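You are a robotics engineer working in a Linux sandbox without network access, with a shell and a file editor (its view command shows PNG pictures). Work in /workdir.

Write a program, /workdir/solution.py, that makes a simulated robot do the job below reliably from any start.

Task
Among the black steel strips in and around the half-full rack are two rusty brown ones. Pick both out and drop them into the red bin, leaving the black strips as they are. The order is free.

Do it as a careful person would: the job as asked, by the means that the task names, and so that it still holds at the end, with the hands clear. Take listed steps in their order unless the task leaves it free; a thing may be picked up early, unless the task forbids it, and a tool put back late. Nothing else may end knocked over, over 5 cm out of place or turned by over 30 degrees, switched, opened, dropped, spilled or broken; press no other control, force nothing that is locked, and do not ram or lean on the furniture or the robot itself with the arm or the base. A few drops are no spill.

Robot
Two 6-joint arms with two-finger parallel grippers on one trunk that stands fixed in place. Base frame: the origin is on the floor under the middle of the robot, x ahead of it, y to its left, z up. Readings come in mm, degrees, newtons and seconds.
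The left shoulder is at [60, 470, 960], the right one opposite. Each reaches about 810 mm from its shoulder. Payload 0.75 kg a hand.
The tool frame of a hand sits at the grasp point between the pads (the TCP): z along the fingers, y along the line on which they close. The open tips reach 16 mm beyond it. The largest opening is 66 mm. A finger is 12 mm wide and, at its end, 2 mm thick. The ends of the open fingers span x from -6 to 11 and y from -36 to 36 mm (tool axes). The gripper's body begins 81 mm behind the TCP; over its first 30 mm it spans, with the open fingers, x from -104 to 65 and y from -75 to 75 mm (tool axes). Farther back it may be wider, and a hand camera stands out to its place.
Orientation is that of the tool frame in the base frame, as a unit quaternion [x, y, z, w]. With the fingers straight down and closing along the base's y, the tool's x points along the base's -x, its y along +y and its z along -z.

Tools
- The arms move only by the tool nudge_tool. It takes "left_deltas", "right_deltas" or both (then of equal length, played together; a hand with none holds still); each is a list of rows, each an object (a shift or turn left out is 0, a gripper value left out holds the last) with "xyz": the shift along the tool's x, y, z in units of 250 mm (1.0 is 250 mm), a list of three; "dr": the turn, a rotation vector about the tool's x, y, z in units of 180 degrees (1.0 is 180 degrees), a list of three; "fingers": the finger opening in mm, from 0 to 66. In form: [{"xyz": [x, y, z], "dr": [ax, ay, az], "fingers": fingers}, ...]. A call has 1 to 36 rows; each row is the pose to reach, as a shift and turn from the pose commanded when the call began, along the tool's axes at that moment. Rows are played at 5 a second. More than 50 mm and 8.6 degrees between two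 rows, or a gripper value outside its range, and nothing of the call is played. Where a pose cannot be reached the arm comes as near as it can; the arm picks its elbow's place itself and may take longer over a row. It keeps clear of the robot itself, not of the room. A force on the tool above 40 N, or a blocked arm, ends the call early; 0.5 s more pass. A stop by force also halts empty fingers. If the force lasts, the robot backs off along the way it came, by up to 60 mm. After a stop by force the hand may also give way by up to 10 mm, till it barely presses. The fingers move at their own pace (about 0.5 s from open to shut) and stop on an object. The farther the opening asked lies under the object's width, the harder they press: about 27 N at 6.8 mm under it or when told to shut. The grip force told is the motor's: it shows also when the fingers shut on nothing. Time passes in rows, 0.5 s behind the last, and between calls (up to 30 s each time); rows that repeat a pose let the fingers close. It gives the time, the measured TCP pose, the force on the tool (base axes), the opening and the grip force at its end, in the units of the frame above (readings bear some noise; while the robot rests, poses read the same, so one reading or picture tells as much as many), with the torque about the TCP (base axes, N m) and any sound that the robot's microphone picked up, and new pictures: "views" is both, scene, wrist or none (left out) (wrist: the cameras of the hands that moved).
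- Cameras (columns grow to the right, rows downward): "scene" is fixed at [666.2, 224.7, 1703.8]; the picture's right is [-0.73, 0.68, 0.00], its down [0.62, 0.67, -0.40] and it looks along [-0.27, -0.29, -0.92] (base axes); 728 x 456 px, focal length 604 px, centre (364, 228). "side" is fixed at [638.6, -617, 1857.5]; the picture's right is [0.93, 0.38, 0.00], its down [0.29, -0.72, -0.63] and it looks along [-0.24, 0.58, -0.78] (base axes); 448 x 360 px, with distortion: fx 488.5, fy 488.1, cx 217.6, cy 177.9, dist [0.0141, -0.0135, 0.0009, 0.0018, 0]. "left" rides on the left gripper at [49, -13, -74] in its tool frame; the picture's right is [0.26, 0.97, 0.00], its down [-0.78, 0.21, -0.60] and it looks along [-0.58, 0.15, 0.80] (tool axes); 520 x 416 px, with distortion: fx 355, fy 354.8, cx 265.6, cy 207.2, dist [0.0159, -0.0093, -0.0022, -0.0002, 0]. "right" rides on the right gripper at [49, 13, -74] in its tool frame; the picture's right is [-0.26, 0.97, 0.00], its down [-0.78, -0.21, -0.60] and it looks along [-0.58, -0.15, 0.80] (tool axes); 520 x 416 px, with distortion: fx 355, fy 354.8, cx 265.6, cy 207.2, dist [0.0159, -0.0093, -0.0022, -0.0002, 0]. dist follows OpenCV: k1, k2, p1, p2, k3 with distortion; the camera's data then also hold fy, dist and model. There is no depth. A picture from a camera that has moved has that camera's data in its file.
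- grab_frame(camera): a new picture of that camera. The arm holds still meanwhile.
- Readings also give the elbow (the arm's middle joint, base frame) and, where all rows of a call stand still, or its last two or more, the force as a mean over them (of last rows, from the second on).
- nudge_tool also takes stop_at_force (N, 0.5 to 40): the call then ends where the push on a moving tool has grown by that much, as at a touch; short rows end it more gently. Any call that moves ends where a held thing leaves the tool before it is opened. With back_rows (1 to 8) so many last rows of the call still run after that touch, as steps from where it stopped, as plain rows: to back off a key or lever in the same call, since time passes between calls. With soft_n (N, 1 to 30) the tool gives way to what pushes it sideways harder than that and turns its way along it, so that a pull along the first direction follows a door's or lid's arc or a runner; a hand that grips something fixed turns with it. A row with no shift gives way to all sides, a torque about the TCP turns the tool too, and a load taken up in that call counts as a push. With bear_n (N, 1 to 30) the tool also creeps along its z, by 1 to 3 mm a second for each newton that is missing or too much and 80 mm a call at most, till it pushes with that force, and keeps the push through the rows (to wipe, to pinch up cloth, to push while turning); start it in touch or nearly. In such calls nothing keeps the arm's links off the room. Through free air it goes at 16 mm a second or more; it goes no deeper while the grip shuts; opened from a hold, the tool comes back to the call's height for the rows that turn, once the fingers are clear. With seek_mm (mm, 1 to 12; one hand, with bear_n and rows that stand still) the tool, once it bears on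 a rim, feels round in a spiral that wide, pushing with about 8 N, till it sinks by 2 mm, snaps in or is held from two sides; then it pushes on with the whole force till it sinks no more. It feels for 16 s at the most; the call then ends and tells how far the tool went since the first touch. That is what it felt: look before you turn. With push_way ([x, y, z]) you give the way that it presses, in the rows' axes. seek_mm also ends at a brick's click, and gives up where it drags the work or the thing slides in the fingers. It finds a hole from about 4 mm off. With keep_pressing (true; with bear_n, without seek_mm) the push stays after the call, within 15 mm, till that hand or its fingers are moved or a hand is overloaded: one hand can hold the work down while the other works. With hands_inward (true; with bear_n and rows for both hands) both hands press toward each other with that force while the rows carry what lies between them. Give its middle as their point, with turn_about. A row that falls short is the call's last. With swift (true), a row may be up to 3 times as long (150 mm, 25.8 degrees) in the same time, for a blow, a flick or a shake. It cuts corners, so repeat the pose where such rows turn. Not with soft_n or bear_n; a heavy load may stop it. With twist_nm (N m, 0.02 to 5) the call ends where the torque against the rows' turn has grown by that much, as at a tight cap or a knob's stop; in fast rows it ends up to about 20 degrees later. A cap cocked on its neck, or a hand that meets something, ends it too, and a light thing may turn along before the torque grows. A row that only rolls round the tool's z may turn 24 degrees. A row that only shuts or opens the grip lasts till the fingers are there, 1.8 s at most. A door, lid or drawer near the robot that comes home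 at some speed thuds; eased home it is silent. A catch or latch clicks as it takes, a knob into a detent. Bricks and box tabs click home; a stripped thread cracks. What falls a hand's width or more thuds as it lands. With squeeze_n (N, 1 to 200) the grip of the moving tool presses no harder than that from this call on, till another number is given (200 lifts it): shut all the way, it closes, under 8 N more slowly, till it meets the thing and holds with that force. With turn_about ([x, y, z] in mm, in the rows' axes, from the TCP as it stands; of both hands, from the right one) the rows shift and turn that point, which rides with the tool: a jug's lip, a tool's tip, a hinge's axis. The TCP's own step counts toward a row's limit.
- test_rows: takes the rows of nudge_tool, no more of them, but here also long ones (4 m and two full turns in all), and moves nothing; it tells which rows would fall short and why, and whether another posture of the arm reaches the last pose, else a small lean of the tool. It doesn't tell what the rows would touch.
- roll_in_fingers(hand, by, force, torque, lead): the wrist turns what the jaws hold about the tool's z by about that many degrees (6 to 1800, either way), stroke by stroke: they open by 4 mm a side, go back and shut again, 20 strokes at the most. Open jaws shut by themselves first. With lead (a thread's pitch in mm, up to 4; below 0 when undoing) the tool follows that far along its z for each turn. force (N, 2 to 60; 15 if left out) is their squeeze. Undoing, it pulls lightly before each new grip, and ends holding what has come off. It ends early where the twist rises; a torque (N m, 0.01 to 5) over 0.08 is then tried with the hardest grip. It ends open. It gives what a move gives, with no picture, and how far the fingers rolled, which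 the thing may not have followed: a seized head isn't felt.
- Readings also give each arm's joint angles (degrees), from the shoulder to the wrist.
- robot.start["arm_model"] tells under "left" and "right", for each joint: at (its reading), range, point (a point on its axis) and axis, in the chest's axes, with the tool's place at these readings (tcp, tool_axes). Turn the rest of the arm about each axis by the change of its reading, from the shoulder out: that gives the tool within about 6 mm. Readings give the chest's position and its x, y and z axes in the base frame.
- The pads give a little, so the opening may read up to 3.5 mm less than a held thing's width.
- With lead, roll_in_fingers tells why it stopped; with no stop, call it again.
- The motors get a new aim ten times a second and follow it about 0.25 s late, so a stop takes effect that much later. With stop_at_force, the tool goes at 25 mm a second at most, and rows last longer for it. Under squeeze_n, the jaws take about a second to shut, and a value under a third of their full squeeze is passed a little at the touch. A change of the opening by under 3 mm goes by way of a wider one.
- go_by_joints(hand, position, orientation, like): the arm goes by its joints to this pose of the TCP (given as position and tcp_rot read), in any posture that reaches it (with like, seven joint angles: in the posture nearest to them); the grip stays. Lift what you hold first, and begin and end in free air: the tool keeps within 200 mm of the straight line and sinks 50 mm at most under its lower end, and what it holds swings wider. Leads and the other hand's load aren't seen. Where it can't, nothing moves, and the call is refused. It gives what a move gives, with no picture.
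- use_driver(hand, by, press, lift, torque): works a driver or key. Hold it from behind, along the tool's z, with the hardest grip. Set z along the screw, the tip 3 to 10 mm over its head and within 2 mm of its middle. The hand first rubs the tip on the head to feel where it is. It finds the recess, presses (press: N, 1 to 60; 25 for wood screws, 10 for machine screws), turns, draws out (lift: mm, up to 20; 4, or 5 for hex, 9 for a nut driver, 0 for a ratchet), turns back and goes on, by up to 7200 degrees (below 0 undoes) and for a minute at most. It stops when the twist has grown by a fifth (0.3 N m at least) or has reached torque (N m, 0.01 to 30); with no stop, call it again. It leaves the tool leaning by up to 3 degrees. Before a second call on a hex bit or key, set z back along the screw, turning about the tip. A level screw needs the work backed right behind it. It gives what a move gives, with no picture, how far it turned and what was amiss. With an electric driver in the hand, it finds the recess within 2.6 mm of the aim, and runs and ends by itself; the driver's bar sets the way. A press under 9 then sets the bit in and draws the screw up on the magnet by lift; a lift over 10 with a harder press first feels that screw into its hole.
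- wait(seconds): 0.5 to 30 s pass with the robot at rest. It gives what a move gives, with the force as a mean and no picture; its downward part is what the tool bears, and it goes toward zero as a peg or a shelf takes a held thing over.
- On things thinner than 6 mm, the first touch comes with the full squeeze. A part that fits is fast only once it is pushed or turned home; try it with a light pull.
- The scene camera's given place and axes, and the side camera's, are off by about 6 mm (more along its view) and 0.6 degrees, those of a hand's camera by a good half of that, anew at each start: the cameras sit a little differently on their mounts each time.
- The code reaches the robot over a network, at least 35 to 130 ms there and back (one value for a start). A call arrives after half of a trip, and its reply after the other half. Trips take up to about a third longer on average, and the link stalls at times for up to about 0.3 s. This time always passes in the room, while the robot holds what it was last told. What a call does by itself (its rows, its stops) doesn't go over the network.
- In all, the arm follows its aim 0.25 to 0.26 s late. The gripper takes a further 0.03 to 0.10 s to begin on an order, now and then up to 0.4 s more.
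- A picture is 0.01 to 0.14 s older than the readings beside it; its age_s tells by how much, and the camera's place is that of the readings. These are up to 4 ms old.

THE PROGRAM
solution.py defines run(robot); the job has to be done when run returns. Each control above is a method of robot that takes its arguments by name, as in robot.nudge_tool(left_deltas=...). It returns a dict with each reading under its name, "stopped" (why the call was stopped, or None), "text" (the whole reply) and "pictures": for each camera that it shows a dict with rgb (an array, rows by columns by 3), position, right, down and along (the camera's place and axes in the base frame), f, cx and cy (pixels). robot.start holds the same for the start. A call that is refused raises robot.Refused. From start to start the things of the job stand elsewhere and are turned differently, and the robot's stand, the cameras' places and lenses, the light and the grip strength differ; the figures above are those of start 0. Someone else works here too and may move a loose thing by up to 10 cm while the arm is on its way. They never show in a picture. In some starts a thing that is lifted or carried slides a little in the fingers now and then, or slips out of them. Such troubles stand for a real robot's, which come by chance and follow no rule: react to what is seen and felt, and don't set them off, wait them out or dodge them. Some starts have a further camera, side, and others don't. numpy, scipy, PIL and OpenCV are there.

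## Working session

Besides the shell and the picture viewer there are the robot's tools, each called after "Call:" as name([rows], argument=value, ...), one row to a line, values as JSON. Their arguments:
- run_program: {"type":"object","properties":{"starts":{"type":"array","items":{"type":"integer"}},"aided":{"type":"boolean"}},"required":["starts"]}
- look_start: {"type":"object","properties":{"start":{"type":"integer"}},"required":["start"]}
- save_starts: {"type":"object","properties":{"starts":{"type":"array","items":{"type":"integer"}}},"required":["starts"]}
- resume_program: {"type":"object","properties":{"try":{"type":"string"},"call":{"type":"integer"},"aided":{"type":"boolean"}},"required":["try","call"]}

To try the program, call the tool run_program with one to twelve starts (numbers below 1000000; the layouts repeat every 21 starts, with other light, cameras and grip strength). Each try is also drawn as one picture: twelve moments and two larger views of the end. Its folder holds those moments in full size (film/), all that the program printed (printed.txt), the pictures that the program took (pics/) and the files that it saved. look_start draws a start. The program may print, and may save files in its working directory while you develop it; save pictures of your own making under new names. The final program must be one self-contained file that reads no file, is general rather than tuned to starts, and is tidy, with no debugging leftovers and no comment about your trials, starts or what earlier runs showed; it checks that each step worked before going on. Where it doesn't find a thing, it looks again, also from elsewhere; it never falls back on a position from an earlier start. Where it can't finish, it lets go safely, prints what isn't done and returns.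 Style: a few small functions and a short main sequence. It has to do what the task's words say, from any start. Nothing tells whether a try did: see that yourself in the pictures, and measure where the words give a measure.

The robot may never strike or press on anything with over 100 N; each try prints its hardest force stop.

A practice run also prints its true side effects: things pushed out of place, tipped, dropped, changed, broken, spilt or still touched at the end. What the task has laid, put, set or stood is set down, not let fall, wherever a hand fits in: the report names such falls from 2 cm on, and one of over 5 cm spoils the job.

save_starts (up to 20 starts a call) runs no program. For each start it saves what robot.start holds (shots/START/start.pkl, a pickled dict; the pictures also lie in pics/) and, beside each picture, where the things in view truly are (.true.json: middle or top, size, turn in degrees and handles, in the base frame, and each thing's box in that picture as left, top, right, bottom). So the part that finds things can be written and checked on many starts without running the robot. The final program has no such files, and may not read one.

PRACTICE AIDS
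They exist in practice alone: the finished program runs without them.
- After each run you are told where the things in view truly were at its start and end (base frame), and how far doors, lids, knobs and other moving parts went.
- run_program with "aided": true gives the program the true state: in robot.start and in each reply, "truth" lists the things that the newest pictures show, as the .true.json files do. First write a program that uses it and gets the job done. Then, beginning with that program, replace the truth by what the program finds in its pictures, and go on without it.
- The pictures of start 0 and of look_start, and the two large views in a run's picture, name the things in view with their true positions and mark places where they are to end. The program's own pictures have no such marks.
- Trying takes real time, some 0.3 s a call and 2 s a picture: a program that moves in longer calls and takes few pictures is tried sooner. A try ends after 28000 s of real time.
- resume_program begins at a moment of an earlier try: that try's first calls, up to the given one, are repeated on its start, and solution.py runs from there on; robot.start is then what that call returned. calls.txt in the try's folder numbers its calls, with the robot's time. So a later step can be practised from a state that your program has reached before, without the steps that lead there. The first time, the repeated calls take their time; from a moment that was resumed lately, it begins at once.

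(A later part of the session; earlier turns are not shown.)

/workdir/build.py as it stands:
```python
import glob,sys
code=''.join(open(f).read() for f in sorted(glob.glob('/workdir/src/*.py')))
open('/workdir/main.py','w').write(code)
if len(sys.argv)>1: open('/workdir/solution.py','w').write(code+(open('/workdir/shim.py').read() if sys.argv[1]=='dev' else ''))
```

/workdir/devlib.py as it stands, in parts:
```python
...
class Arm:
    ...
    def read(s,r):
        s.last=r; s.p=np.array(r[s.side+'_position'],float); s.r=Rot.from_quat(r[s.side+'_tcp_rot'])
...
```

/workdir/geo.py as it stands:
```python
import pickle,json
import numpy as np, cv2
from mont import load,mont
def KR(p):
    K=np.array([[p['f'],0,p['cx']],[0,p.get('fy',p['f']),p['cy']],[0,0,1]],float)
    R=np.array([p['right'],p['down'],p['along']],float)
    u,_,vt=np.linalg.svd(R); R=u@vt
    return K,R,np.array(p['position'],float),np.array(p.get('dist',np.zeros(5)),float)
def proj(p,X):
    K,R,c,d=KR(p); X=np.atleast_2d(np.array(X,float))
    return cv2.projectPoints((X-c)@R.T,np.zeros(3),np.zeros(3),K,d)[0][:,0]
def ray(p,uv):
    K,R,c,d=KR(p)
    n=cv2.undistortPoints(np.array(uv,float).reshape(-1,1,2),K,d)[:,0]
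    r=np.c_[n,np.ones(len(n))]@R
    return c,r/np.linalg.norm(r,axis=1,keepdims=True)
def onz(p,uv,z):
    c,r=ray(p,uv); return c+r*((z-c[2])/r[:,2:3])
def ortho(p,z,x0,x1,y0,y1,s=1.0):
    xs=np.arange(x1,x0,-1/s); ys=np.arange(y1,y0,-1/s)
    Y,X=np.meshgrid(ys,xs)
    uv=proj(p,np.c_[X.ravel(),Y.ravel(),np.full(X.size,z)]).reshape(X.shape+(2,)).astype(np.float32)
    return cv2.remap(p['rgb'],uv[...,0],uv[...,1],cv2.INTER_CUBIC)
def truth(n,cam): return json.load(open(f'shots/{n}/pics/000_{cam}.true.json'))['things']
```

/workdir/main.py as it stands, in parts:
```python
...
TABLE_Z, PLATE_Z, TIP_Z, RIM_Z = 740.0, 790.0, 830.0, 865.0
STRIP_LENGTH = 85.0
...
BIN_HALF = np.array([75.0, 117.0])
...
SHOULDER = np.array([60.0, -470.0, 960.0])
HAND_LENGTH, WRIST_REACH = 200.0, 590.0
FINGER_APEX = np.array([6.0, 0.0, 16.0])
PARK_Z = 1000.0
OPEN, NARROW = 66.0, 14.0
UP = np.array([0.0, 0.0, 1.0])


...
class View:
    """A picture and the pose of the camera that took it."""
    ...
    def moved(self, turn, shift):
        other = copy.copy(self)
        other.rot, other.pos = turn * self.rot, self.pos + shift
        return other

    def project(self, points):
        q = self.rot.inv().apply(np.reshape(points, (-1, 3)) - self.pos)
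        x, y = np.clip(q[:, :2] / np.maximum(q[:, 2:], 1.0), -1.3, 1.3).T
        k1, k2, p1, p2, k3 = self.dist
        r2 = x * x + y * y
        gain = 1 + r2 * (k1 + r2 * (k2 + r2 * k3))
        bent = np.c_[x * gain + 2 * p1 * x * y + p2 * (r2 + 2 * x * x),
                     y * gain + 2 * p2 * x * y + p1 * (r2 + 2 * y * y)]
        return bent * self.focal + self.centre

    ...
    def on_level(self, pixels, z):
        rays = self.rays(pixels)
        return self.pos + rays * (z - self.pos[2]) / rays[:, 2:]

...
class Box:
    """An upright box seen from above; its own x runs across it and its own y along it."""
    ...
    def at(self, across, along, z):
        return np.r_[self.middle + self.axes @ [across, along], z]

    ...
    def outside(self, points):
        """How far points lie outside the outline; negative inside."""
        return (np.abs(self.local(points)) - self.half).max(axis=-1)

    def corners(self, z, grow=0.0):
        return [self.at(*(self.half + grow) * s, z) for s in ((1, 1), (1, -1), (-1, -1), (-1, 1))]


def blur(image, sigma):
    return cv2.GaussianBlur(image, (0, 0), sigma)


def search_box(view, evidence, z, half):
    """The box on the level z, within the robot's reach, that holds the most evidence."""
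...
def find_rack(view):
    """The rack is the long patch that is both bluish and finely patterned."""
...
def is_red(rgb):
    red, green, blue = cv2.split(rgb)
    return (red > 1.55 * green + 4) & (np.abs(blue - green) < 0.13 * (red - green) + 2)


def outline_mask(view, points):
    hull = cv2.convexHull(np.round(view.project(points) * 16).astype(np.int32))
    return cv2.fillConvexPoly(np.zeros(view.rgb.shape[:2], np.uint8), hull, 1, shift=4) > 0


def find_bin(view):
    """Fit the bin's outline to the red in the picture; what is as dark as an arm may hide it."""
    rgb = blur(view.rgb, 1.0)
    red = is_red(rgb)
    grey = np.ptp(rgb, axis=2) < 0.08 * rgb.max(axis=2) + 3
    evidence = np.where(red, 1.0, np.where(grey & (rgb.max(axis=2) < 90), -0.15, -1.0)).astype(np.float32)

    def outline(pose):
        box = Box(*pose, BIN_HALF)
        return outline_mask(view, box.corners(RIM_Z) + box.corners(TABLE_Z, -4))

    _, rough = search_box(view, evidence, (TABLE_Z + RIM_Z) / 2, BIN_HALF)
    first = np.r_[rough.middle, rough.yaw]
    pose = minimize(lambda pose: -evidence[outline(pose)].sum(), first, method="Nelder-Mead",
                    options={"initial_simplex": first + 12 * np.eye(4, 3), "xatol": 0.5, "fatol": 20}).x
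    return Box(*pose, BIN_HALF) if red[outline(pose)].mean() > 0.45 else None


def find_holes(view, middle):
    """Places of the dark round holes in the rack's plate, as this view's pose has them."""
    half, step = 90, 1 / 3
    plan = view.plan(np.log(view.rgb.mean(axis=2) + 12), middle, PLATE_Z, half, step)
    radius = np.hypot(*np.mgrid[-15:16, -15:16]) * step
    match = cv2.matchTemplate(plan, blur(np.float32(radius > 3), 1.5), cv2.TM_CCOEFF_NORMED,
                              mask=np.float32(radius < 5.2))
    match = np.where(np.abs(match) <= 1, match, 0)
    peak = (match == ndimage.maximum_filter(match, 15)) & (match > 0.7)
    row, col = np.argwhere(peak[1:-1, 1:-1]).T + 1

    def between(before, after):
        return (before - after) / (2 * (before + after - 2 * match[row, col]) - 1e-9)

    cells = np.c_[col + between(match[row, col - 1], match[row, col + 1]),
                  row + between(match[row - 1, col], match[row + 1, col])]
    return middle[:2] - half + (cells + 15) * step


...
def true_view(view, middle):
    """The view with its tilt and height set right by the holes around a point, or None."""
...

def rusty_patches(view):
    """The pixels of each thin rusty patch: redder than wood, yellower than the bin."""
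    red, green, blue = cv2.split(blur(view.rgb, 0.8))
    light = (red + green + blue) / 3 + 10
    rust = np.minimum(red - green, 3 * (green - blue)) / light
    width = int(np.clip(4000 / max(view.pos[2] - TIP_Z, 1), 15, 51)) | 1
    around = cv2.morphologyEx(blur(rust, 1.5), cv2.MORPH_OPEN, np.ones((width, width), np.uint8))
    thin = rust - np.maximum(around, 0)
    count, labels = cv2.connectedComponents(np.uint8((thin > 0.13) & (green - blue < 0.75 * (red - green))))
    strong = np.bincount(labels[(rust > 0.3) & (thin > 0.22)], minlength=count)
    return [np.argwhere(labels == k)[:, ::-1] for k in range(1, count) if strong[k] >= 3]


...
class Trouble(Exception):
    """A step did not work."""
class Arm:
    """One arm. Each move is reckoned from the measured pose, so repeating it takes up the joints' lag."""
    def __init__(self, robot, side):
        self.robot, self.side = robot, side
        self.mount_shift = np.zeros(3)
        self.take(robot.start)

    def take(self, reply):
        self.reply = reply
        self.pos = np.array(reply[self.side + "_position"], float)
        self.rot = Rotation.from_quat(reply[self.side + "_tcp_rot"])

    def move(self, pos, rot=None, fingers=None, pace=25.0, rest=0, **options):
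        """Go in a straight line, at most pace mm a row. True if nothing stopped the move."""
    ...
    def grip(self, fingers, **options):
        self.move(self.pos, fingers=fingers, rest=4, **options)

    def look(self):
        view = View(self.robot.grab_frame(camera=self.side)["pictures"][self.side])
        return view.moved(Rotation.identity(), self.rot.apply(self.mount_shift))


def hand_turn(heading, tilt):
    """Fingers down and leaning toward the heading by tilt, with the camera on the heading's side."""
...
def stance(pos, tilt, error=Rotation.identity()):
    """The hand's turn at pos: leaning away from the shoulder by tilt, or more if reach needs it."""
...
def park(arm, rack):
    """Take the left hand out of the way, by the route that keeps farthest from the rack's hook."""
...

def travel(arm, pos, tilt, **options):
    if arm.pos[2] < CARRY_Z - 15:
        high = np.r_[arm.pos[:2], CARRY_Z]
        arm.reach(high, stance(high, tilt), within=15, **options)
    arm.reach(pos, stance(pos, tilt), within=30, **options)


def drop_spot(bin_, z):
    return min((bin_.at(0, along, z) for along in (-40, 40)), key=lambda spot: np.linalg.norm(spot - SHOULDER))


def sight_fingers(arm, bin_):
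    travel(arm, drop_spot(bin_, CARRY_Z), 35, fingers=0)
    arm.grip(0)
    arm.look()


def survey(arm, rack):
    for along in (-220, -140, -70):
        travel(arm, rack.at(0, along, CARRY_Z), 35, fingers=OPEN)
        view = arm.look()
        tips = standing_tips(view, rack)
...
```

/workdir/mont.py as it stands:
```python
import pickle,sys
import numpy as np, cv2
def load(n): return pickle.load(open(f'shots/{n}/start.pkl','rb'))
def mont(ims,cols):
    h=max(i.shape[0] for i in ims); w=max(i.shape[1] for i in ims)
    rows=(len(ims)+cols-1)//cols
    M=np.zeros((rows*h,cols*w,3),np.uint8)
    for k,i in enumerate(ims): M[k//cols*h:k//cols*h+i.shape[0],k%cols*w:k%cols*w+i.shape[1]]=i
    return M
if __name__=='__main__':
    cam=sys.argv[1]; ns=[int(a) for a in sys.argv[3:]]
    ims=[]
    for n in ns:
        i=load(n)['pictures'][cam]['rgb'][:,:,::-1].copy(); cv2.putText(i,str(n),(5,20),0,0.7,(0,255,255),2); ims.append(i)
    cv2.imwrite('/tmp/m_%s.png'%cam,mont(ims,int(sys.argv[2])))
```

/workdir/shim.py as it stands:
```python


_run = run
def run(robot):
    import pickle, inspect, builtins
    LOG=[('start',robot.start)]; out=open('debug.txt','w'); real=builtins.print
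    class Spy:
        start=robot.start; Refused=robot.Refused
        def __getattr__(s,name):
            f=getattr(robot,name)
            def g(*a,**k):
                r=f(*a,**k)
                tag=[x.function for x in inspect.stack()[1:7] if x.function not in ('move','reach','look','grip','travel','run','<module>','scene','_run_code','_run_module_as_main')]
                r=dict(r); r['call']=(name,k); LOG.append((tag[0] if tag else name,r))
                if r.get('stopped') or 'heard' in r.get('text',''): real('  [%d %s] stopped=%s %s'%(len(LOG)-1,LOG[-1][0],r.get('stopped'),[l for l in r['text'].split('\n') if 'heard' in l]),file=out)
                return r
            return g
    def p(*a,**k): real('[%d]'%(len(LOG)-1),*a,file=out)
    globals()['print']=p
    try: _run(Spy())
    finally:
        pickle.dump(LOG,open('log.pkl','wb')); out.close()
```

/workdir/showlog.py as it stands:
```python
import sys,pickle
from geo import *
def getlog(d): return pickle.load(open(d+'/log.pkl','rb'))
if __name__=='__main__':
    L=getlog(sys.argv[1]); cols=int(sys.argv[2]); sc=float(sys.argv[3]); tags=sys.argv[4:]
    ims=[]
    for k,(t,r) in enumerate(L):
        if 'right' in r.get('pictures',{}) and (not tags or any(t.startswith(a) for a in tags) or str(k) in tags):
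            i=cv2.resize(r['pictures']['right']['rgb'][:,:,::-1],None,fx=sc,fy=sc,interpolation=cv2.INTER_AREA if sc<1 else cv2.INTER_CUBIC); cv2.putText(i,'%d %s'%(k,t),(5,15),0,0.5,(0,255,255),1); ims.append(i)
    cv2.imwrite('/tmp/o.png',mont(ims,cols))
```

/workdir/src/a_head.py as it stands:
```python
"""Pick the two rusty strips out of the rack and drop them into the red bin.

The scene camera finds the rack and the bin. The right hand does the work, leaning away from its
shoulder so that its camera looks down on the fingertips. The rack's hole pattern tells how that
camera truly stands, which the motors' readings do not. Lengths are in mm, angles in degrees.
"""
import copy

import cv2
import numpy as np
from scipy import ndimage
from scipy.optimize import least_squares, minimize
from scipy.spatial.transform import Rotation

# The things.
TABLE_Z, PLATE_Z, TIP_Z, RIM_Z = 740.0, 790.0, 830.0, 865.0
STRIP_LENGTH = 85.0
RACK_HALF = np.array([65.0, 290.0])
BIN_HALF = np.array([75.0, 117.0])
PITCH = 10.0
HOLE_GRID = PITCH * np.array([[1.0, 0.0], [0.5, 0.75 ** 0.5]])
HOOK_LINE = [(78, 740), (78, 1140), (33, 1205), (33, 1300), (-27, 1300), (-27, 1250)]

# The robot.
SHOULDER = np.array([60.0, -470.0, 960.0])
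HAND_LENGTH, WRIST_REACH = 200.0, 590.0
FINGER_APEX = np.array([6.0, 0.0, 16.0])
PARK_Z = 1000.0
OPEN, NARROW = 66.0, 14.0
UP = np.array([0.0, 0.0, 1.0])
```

View /tmp/o.png

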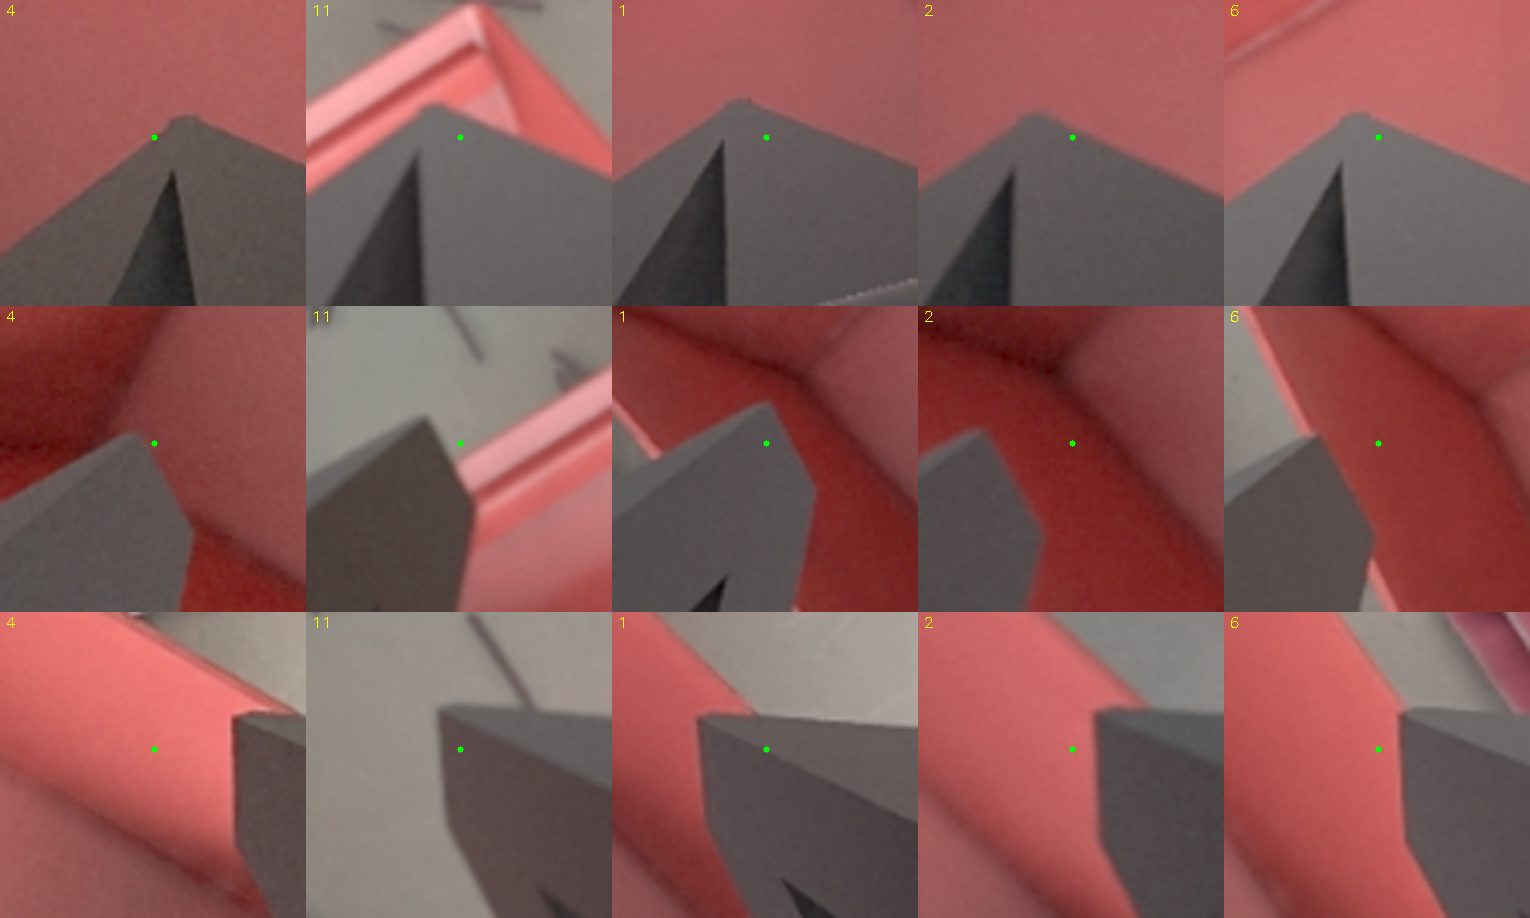

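```bash
cd /workdir && python3 - <<'E'
from showlog import *
from main import *
ims=[]
for s in (4,11,1):
    L=getlog('runs/007_start%d'%s)
    ks=[k for k,(t,r) in enumerate(L) if t=='deliver' and r.get('pictures')][:3]
    for k in ks:
        cam,p=list(L[k][1]['pictures'].items())[0]
        v=View(p); i=p['rgb'][:,:,::-1].copy()
        b=find_bin(v)
        if b is not None: cv2.polylines(i,[np.int32(v.project(b.corners(RIM_Z)))],True,(0,255,0),1)
        print(s,k,cam,b and b.middle)
        if cam=='scene':
            c=np.int32(v.project([500,30,800])[0]); x0=max(0,min(c[0]-200,328)); y0=max(0,min(c[1]-160,136)); i=cv2.resize(i[y0:y0+320,x0:x0+400],(520,416))
        ims.append(i)
cv2.imwrite('/tmp/o.png',mont(ims,3))
from geo import truth
import glob,os
for n in range(19):
    t=[t for c in ('scene',) for t in truth(n,c) if t['name']=='reject bin']
    if t: print(n,t[0]['centre'],t[0]['yaw'],round(np.linalg.norm(np.array(t[0]['centre'])[:2]-SHOULDER[:2])),end=' | ')
E
```

```text
4 27 scene [557.2258148   21.82893927]
4 30 scene [590.60394162  59.43804655]
4 31 right [588.1170119   58.69976481]
11 28 scene [547.68354875 156.85232179]
11 31 scene [547.64270264 157.817648  ]
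11 32 right None
1 28 scene [517.55465002  -7.93184465]
1 31 scene [517.39256926 -15.18260246]
1 32 right [542.18784066  28.71902621]
0 [606.0, 101.0, 802.0] -8.0 790 | 1 [518.0, -16.0, 802.0] 175.0 645 | 2 [523.0, 86.0, 802.0] 2.0 724 | 3 [518.0, -32.0, 802.0] -7.0 634 | 4 [553.0, 19.0, 802.0] 10.0 694 | 5 [507.0, -67.0, 802.0] 177.0 602 | 6 [528.0, 106.0, 802.0] 171.0 742 | 7 [568.0, 87.0, 802.0] -175.0 754 | 8 [537.0, 103.0, 802.0] -16.0 746 | 9 [510.0, 0.0, 802.0] 0.0 651 | 10 [525.0, 104.0, 802.0] -178.0 739 | 11 [533.0, 157.0, 802.0] -7.0 785 | 12 [583.0, 88.0, 802.0] -19.0 765 | 13 [527.0, 32.0, 802.0] -6.0 686 | 14 [545.0, 85.0, 802.0] -161.0 737 | 15 [565.0, 106.0, 802.0] -8.0 766 | 16 [544.0, -28.0, 802.0] 16.0 655 | 17 [546.0, 100.0, 802.0] 168.0 749 | 18 [539.0, 67.0, 802.0] 161.0 720 | 
```

View /tmp/o.png

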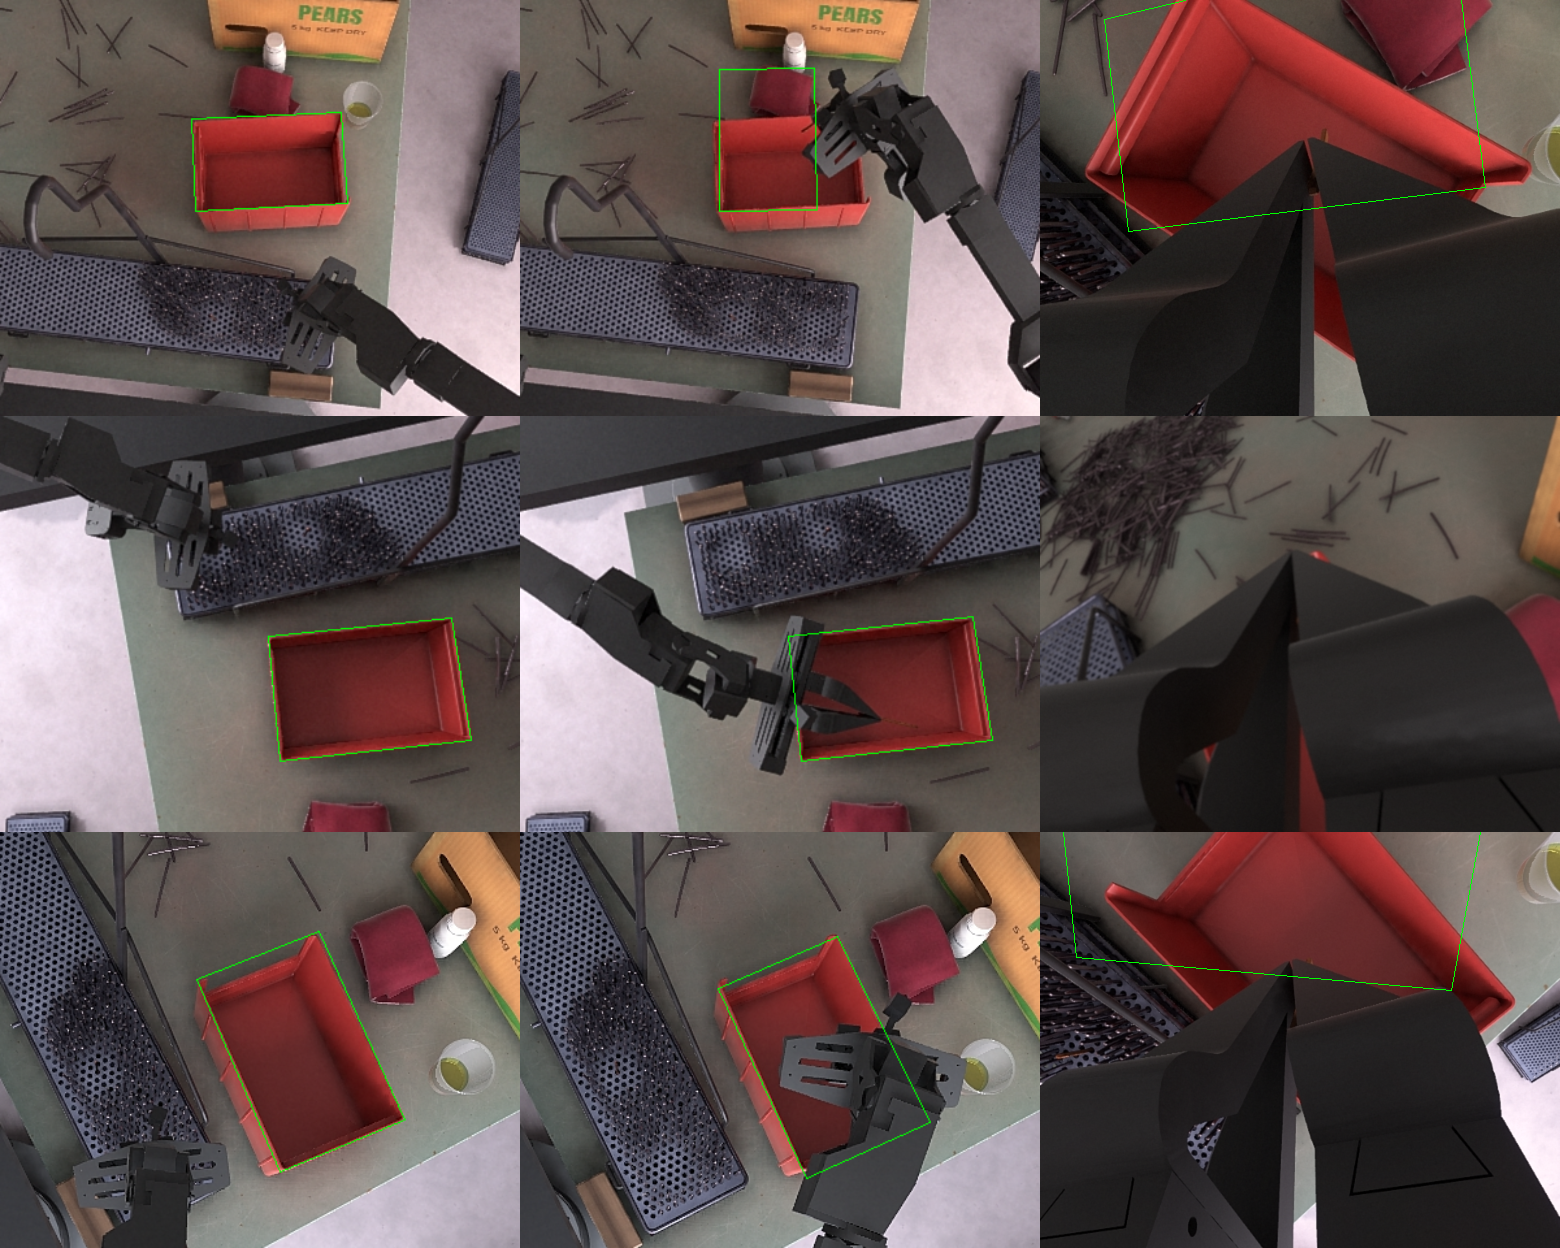

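```bash
cd /workdir && python3 - <<'E'
s=open('src/b_see.py').read()
a=s.index('def find_bin'); b=s.index('def find_holes')
s=s[:a]+'''def find_bin(view, last=None):
    """Fit the bin's outline to the red in the picture; what is as dark as an arm may hide it."""
    rgb = blur(view.rgb, 1.0)
    red = is_red(rgb)
    hidden = (np.ptp(rgb, axis=2) < 0.08 * rgb.max(axis=2) + 3) & (rgb.max(axis=2) < 90)
    evidence = np.where(red, 1.0, np.where(hidden, -0.15, -1.0)).astype(np.float32)

    def outline(pose):
        box = Box(*pose, BIN_HALF)
        return outline_mask(view, box.corners(RIM_Z) + box.corners(TABLE_Z, -4))

    def refine(pose):
        return minimize(lambda pose: -evidence[outline(pose)].sum(), pose, method="Nelder-Mead",
                        options={"initial_simplex": pose + 12 * np.eye(4, 3), "xatol": 1, "fatol": 30})

    _, rough = search_box(view, evidence, (TABLE_Z + RIM_Z) / 2, BIN_HALF)
    guesses = [np.r_[rough.middle, rough.yaw + turn] for turn in (0, 90)]
    if last is not None:
        guesses.append(np.r_[last.middle, last.yaw])
    pose = min(map(refine, guesses), key=lambda fit: fit.fun).x
    inside = outline(pose)
    good = red[inside].mean() > 0.25 and (red | hidden)[inside].mean() > 0.7
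    return Box(*pose, BIN_HALF) if good else None


def find_fingertips(view, expected):
    """The inner front corners of the two dark fingers against the red bin, in pixels, or None."""
    dark = cv2.morphologyEx(np.uint8(~is_red(blur(view.rgb, 0.6))), cv2.MORPH_OPEN, np.ones((2, 2), np.uint8))
    pixels = np.argwhere(dark)[:, ::-1]
    corners = []
    for guess, way in zip(view.project(expected), ([0.6, -0.8], [-0.7, -0.7])):
        near = pixels[np.linalg.norm(pixels - guess, axis=1) < 45]
        if len(near) < 100:
            return None
        reach = near @ way
        corners.append(near[reach > reach.max() - 1].mean(axis=0))
        if np.linalg.norm(corners[-1] - guess) > 40:
            return None
    return np.array(corners)


'''+s[b:]
a=s.index('def rusty_patches')
s=s[:a]+'''def rusty_patches(view, in_bin=False):
    """The pixels of each thin rusty patch: redder than wood, yellower than the bin."""
    rgb = blur(view.rgb, 0.8)
    red, green, blue = cv2.split(rgb)
    light = (red + green + blue) / 3 + 10
    rust = np.minimum(red - green, 3 * (green - blue)) / light
    width = int(np.clip(4000 / max(view.pos[2] - TIP_Z, 1), 15, 51)) | 1
    around = cv2.morphologyEx(blur(rust, 1.5), cv2.MORPH_OPEN, np.ones((width, width), np.uint8))
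    thin = rust - np.maximum(around, 0)
    rusty = np.uint8((thin > 0.13) & (green - blue < 0.75 * (red - green)))
    count, labels = cv2.connectedComponents(rusty)
    strong = np.bincount(labels[(rust > 0.3) & (thin > 0.22)], minlength=count)
    apart = cv2.dilate(rusty, np.ones((7, 7), np.uint8)) == 0
    backdrop = is_red(rgb) if in_bin else red - green < 0.2 * light
    patches = []
    for label in np.flatnonzero(strong[1:] >= 3) + 1:
        ring = apart & (cv2.dilate(np.uint8(labels == label), np.ones((15, 15), np.uint8)) > 0)
        if backdrop[ring].sum() > 0.85 * ring.sum():
            patches.append(np.argwhere(labels == label)[:, ::-1])
    return patches


def standing_tips(view, rack):
    """Where the tips of rusty strips standing in the rack are."""
    tips = []
    for patch in rusty_patches(view):
        points = view.on_level(patch, TIP_Z)
        out = np.linalg.norm((points - view.pos)[:, :2], axis=1)
        tip = points[out > out.max() - 3].mean(axis=0)
        if rack.outside(tip) < 10:
            tips.append(tip)
    return tips


def count_in_bin(view):
    """How many straight rusty lines lie on the bin's floor."""
    patches = rusty_patches(view, in_bin=True)
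    if not patches:
        return 0
    points = view.on_level(np.vstack(patches), TABLE_Z + 7)[:, :2] @ [1, 1j]
    for count in range(3):
        turned = points * np.exp(1j * np.radians(np.arange(180)))[:, None]
        lanes = [(row, np.abs(row.imag - lane)) for row in turned for lane in np.unique(np.round(row.imag))]
        row, off = max(lanes, key=lambda lane: np.sum(lane[1] < 1.5), default=(points, points.real))
        if len(np.unique(np.round(row.real[off < 1.5]))) < 0.4 * STRIP_LENGTH:
            break
        points = points[off > 3]
    return count
'''
open('src/b_see.py','w').write(s)
E
python3 build.py
cat > t_bin.py <<'E'
from main import *
from showlog import getlog
from geo import mont
import sys,glob,time
ims=[]
for d in sys.argv[1:]:
    L=getlog(d)
    for k,(t,r) in enumerate(L):
        if 'right' in r.get('pictures',{}) and t in ('deliver','inspect_bin','look_into_bin'):
            w=[x['right_width'] for _,x in L[:k] if 'right_width' in x][-1]
            if w<20: continue
            p=r['pictures']['right']; v=View(p); i=p['rgb'][:,:,::-1].copy()
            t0=time.time(); n=count_in_bin(v); t0=time.time()-t0
            for q in rusty_patches(v,True): i[q[:,1],q[:,0]]=(0,255,0)
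            for q in rusty_patches(v): i[q[:,1],q[:,0]]=(255,255,0)
            i=cv2.resize(i,None,fx=.6,fy=.6,interpolation=cv2.INTER_AREA)
            cv2.putText(i,'%s %d n=%d'%(d.split('start')[1],k,n),(5,20),0,0.7,(0,255,255),2); ims.append(i); print(d,k,n,round(t0,2))
cv2.imwrite('/tmp/o.png',mont(ims,5))
E
python3 t_bin.py runs/007_start{4,11,1,2,6} runs/006_start3
python3 - <<'E'
from showlog import *
from main import *
import time
for s in (4,11,1,2,6,5):
    L=getlog('runs/007_start%d'%s); last=None
    for k,(t,r) in enumerate(L):
        if 'scene' in r.get('pictures',{}):
            t0=time.time(); b=find_bin(View(r['pictures']['scene']),last); print(s,k,b and np.round(np.r_[b.middle,b.yaw]),round(time.time()-t0,1),end=' | '); last=b
    print()
    for k,(t,r) in enumerate(L):
        if t=='survey' and r.get('pictures'):
            print('   ',k,np.round(standing_tips(View(r['pictures']['right']),find_rack(View(L[0][1]['pictures']['scene'])))).tolist())
E
```

```text
runs/007_start4 37 1 0.14
runs/007_start4 70 1 0.1
runs/007_start11 38 2 0.17
runs/007_start11 72 2 0.52
runs/007_start1 38 1 0.09
runs/007_start1 71 2 0.25
runs/007_start2 37 1 0.17
runs/007_start2 68 2 0.37
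runs/007_start6 39 1 0.19
runs/007_start6 72 2 0.41
runs/006_start3 36 1 0.16
runs/006_start3 67 2 0.23
4 0 [557.  22.  10.] 0.9 | 4 3 [557.  22.   9.] 0.5 | 4 27 [557.  22.   9.] 0.6 | 4 30 [557.  22.   9.] 0.5 | 4 60 [557.  22.   9.] 0.5 | 4 63 [557.  22.   9.] 0.5 | 
    8 [[314.0, 96.0, 830.0], [314.0, -44.0, 830.0]]
    39 [[314.0, 96.0, 830.0]]
11 0 [548. 157.  -6.] 0.5 | 11 3 [548. 157.  -6.] 0.5 | 11 28 [548. 157.  -6.] 0.5 | 11 31 [547. 158.  -6.] 0.5 | 11 61 [548. 157.  -7.] 0.5 | 11 65 [548. 158.  -6.] 0.5 | 
    8 [[311.0, 123.0, 830.0], [315.0, -0.0, 830.0]]
    40 [[312.0, 122.0, 830.0]]
1 0 [516.  -8.  -5.] 0.5 | 1 3 [517.  -8.  -5.] 0.5 | 1 28 [517.  -8.  -5.] 0.5 | 1 31 [517. -21.  -3.] 0.5 | 1 61 [517.  -7.  -5.] 0.6 | 1 64 [517. -15.  -4.] 0.5 | 
    8 [[309.0, 62.0, 830.0], [311.0, -56.0, 830.0]]
    40 [[309.0, 60.0, 830.0]]
2 0 [521.  84.   2.] 0.5 | 2 3 [521.  84.   2.] 0.5 | 2 27 [521.  84.   2.] 0.6 | 2 30 [522.  82.   2.] 0.6 | 2 59 [521.  83.   2.] 0.6 | 2 62 [521.  82.   2.] 0.6 | 
    8 [[309.0, 89.0, 830.0], [310.0, -48.0, 830.0]]
    39 [[309.0, 89.0, 830.0]]
6 0 [524. 113. -10.] 0.6 | 6 3 [524. 112. -10.] 0.5 | 6 29 [524. 113. -10.] 0.5 | 6 32 [524. 111.  -9.] 0.5 | 6 62 [524. 113. -10.] 0.5 | 6 65 [524. 112.  -9.] 0.5 | 
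    8 [[309.0, 138.0, 830.0], [309.0, 1.0, 830.0]]
    41 [[308.0, 136.0, 830.0]]
5 0 [500. -65.  -3.] 0.6 | 5 3 [500. -64.  -3.] 0.5 | 
    8 [[312.0, 89.0, 830.0], [312.0, -48.0, 830.0]]
    16 [[312.0, 89.0, 830.0], [311.0, -48.0, 830.0]]
```

View /tmp/o.png

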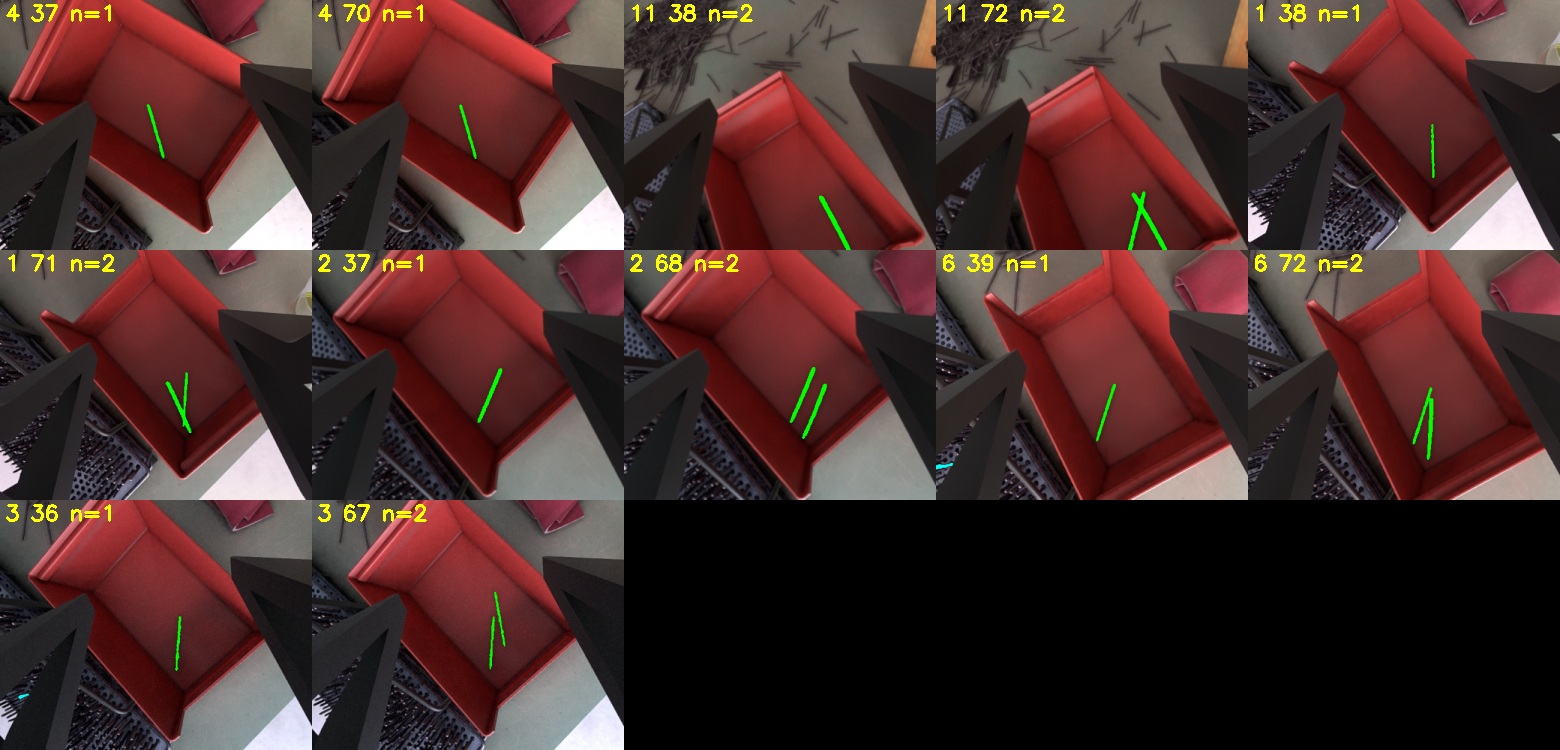

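```bash
cd /workdir && python3 - <<'E'
s=open('src/b_see.py').read()
a=s.index('def count_in_bin')
s=s[:a]+'''def count_in_bin(view):
    """How many straight rusty lines, up to two, lie on the bin's floor."""
    pixels = np.vstack([np.zeros((0, 2))] + rusty_patches(view, in_bin=True))
    count = 0
    while count < 2 and len(pixels) > 30:
        points = view.on_level(pixels, TABLE_Z + 7)[:, :2] @ [1, 1j]
        turned = points * np.exp(1j * np.radians(np.arange(180)))[:, None]
        lanes = ((row.real, np.abs(row.imag - lane)) for row in turned for lane in np.unique(row.imag.round()))
        along, off = max(lanes, key=lambda lane: np.clip(3.5 - lane[1], 0, None).sum())
        if len(np.unique(along[off < 2.5].round())) < 0.35 * STRIP_LENGTH:
            break
        pixels, count = pixels[off > 4], count + 1
    return count
'''
open('src/b_see.py','w').write(s)

s=open('src/a_head.py').read()
s=s.replace('''FINGER_APEX = np.array([6.0, 0.0, 16.0])
PARK_Z = 1000.0
''','''FINGER_APEX = np.array([6.0, 0.0, 16.0])
PAD = np.array([0.0, 0.0, 8.0])
GRIP_DEPTH = 13.0
CARRY_Z, DROP_Z, PARK_Z = 975.0, 905.0, 1000.0
''')
open('src/a_head.py','w').write(s)

s=open('src/c_move.py').read()
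s=s.replace('''        self.mount_shift = np.zeros(3)
        self.take(robot.start)
''','''        self.take(robot.start)
        view = View(robot.start["pictures"][side])
        self.eye, self.eye_turn = self.rot.inv().apply(view.pos - self.pos), self.rot.inv() * view.rot
        self.eye_error = np.zeros(3)
''')
s=s.replace('''        view = View(self.robot.grab_frame(camera=self.side)["pictures"][self.side])
        return view.moved(Rotation.identity(), self.rot.apply(self.mount_shift))
''','''        view = View(self.robot.grab_frame(camera=self.side)["pictures"][self.side])
        self.rot = view.rot * self.eye_turn.inv()
        self.pos = view.pos - self.rot.apply(self.eye)
        return view.shifted(self.rot.apply(self.eye_error))
''')
s+='''

def travel(arm, pos, tilt, **options):
    """Rise to the carrying height first, then go across."""
    if arm.pos[2] < CARRY_Z - 15:
        high = np.r_[arm.pos[:2], CARRY_Z]
        arm.reach(high, stance(high, tilt), within=15)
    arm.reach(pos, stance(pos, tilt), within=25, **options)


def look_at(arm, target, beyond, **options):
    """A picture from where the target lies that many degrees beyond the fingertips."""
    sight = Rotation.from_euler("y", beyond, degrees=True).apply(FINGER_APEX - arm.eye)
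    pos = np.r_[target[:2], CARRY_Z]
    for _ in range(12):
        rot = stance(pos, 25)
        eye, ray = pos + rot.apply(arm.eye), rot.apply(sight)
        pos += 0.3 * (target - eye - ray * (target[2] - eye[2]) / ray[2])
    travel(arm, pos, 25, **options)
    return arm.look()
'''
open('src/c_move.py','w').write(s)
s=open('src/b_see.py').read()
s=s.replace('''    def project(self''','''    def shifted(self, shift):
        return self.moved(Rotation.identity(), shift)

    def project(self''')
open('src/b_see.py','w').write(s)
E
cat > src/d_job.py <<'E'


# ---------------------------------------------------------------- the job

def find(robot, name, finder, *hints):
    """Look for a thing with each fixed camera in turn, twice over."""
    for camera in ("scene", "side") * 2:
        if camera in robot.start["pictures"]:
            thing = finder(View(robot.grab_frame(camera=camera)["pictures"][camera]), *hints)
            if thing is not None:
                return thing
    raise Trouble(f"the {name} is not to be seen")


def sight_fingertips(robot, arm):
    """Learn how the camera truly sits on the hand, from the fingertips seen against the bin."""
    bin_ = None
    for across, along in ((0, 0), (0, 0), (25, 0), (-25, 0), (0, 35), (0, -35)):
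        bin_ = find(robot, "bin", find_bin, bin_)
        view = look_at(arm, bin_.at(across, along, 830), 0, fingers=40, rest=2)
        half = np.array([0, arm.reply["right_width"] / 2, 0])
        corners = arm.pos + arm.rot.apply([FINGER_APEX - half, FINGER_APEX + half])
        pixels = find_fingertips(view, corners)
        if pixels is not None:
            fit = least_squares(lambda shift: (view.shifted(shift).project(corners) - pixels).ravel(), np.zeros(3))
            print("fingers", np.round(arm.rot.inv().apply(fit.x), 1), np.round(fit.fun, 1))
            if np.abs(fit.fun).max() < 2.5:
                arm.eye_error = arm.rot.inv().apply(fit.x)
                return


def survey(arm, rack):
    for along in (-200, -130, -60):
        view = look_at(arm, rack.at(0, along, TIP_Z), -8, fingers=OPEN)
        tips = standing_tips(view, rack)
        print("survey", np.round(tips).tolist())
        if tips:
            return min(tips, key=lambda tip: np.linalg.norm(tip - SHOULDER))


def locate(arm, rack, near):
    """The strip's tip in the frame of the arm's readings, and by how much the hand's turn is misread."""
    view = arm.look()
    true = true_view(view, near)
    if true is None:
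        print("no grid")
        true = view
    error = true.rot * view.rot.inv()
    offset = arm.pos - (true.pos + error.apply(arm.pos - view.pos))
    tips = [tip + offset for tip in standing_tips(true, rack)]
    tip = min(tips, key=lambda tip: np.linalg.norm(tip - near), default=None)
    if tip is None or np.linalg.norm(tip - near) > 45:
        raise Trouble("the strip is lost from sight")
    print("locate", np.round(tip, 1), np.round(tip - arm.pos, 1), np.round(error.as_rotvec(degrees=True), 1))
    return tip, error


def draw_out(arm):
    """Lift straight up; a first swing about the shoulder takes up that joint's friction."""
    start, rot = arm.pos, arm.rot
    axis = np.cross(start - SHOULDER, UP)
    swing = Rotation.from_rotvec(1.8 * axis / np.linalg.norm(axis), degrees=True)
    arm.move(SHOULDER + swing.apply(start - SHOULDER), swing * rot)
    for _ in range(20):
        risen = arm.pos[2] - start[2]
        print("  lift", np.round(arm.pos - start, 1), arm.reply["right_ft_force"], arm.reply["stopped"])
        if risen > 52:
            return
        arm.move(start + UP * (risen + (5 if risen < 5 else 16)), rot, pace=6)
    raise Trouble("the hand does not rise")


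def pick(arm, rack, tip):
    arm.reach(tip + 85 * UP, stance(tip + 85 * UP, 15), within=15, fingers=OPEN)
    tip, error = locate(arm, rack, tip)
    rot = stance(tip + 55 * UP, 15, error)
    arm.reach(tip + 55 * UP, rot, pace=12)
    tip, error = locate(arm, rack, tip)
    arm.move(tip + 35 * UP, rot, fingers=NARROW, pace=8, rest=2)
    for _ in range(8):
        tip, error = locate(arm, rack, tip)
        goal = tip - GRIP_DEPTH * UP - (error * arm.rot).apply(PAD)
        miss = goal - arm.pos
        if np.linalg.norm(miss[:2]) < 3 and miss[2] > -30:
            break
        arm.move(goal + 25 * UP, rot, pace=6, rest=1)
    else:
        raise Trouble("the hand does not settle over the strip")
    for _ in range(6):
        arm.move(goal, rot, pace=6, rest=1)
        print("  down", np.round(goal - arm.pos, 1))
        if np.abs(goal - arm.pos).max() < 2.5:
            break
    else:
        raise Trouble("the hand does not settle around the strip")
    arm.look()
    arm.grip(0)
    print("  shut", np.round(goal - arm.pos, 1), arm.reply["right_width"])
    draw_out(arm)
    view = look_at(arm, tip, 14)
    left = [np.round(other - tip) for other in standing_tips(view, rack)]
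    print("left", left)


def drop_spot(bin_, z):
    """The bin's middle, or as near to it as the arm easily reaches."""
    away = bin_.middle - SHOULDER[:2]
    back = away * min(720 / np.linalg.norm(away) - 1, 0)
    return bin_.at(*np.clip(back @ bin_.axes, 50 - BIN_HALF, BIN_HALF - 50), z)


def deliver(robot, arm):
    """Carry the strip over the bin, make sure that the bin is still there, and let go."""
    bin_ = find(robot, "bin", find_bin)
    for _ in range(4):
        spot = drop_spot(bin_, CARRY_Z)
        travel(arm, spot, 20)
        bin_ = find(robot, "bin", find_bin, bin_)
        print("bin", np.round(spot), np.round(bin_.middle))
        if np.linalg.norm(drop_spot(bin_, CARRY_Z) - spot) < 25:
            arm.reach(drop_spot(bin_, DROP_Z), stance(spot, 20), within=12)
            arm.grip(30)
            return bin_
    raise Trouble("the bin does not stay in its place")


def run(robot):
    arm = Arm(robot, "right")
    try:
        park(Arm(robot, "left"), find(robot, "rack", find_rack))
        sight_fingertips(robot, arm)
        for _ in range(3):
            rack = find(robot, "rack", find_rack)
            print("rack", np.round(rack.middle), rack.yaw)
            tip = survey(arm, rack)
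            if tip is None:
                raise Trouble("none seen")
            pick(arm, rack, tip)
            bin_ = deliver(robot, arm)
            count = count_in_bin(look_at(arm, bin_.at(0, 0, TABLE_Z), -10, fingers=OPEN))
            print("COUNT", count)
            if count == 2:
                break
    except Trouble as trouble:
        print("TROUBLE", trouble)
        arm.look()
        arm.grip(OPEN)
        travel(arm, np.r_[arm.pos[:2], CARRY_Z], 35)
        arm.look()
        survey(arm, rack)
E
python3 - <<'E'
s=open('/workdir/shim.py').read()
s=s.replace("'travel','run'","'travel','look_at','find','run'")
open('/workdir/shim.py','w').write(s)
E
python3 build.py dev; python3 t_bin.py runs/007_start{4,11,1,2,6} runs/006_start3 | awk '{printf $3" "}'
python3 - <<'E'
from main import *
eye=np.array([49,13,-74.])
for b in (0,14,-10):
    s=Rotation.from_euler("y", b, degrees=True).apply(FINGER_APEX-eye); print(b, np.degrees(np.arctan2(s[0],s[2])))
for target,beyond in (([313,-48,830],14),([310,132,830],14),([360,132,830],14),([606,101,830],0),([507,-67,830],0),([606,101,740],-10),([318,-18,830],-8),([368,170,830],-8),([700,150,830],0)):
    target=np.array(target,float)
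    sight = Rotation.from_euler("y", beyond, degrees=True).apply(FINGER_APEX - eye)
    pos = np.r_[target[:2], CARRY_Z]
    for _ in range(12):
        rot = stance(pos, 25)
        e, ray = pos + rot.apply(eye), rot.apply(sight)
        d=(target - e - ray * (target[2] - e[2]) / ray[2]); pos += 0.3 * d
    print(target,beyond,np.round(pos),np.round(d),round(np.degrees(np.arccos(-rot.apply(UP)[2]))))
E
```

```text
1 1 1 2 1 2 1 2 1 2 1 2 0 -25.53743439063632
14 -11.537434390636324
-10 -35.53743439063632
[313. -48. 830.] 14 [ 304. -118.  975.] [-0. -1.  0.] 25
[310. 132. 830.] 14 [312.  62. 975.] [-0. -1.  0.] 25
[360. 132. 830.] 14 [357.  62. 975.] [-0. -1.  0.] 25
[606. 101. 830.] 0 [579.  27. 975.] [0. 0. 0.] 49
[507. -67. 830.] 0 [514. -86. 975.] [ 0. -0.  0.] 25
[606. 101. 740.] -10 [591.  27. 975.] [2. 3. 0.] 52
[318. -18. 830.] -8 [341.  -3. 975.] [0. 0. 0.] 25
[368. 170. 830.] -8 [379. 146. 975.] [-0. -2.  0.] 42
[700. 150. 830.] 0 [635.  24. 975.] [-0. -0.  0.] 66
```

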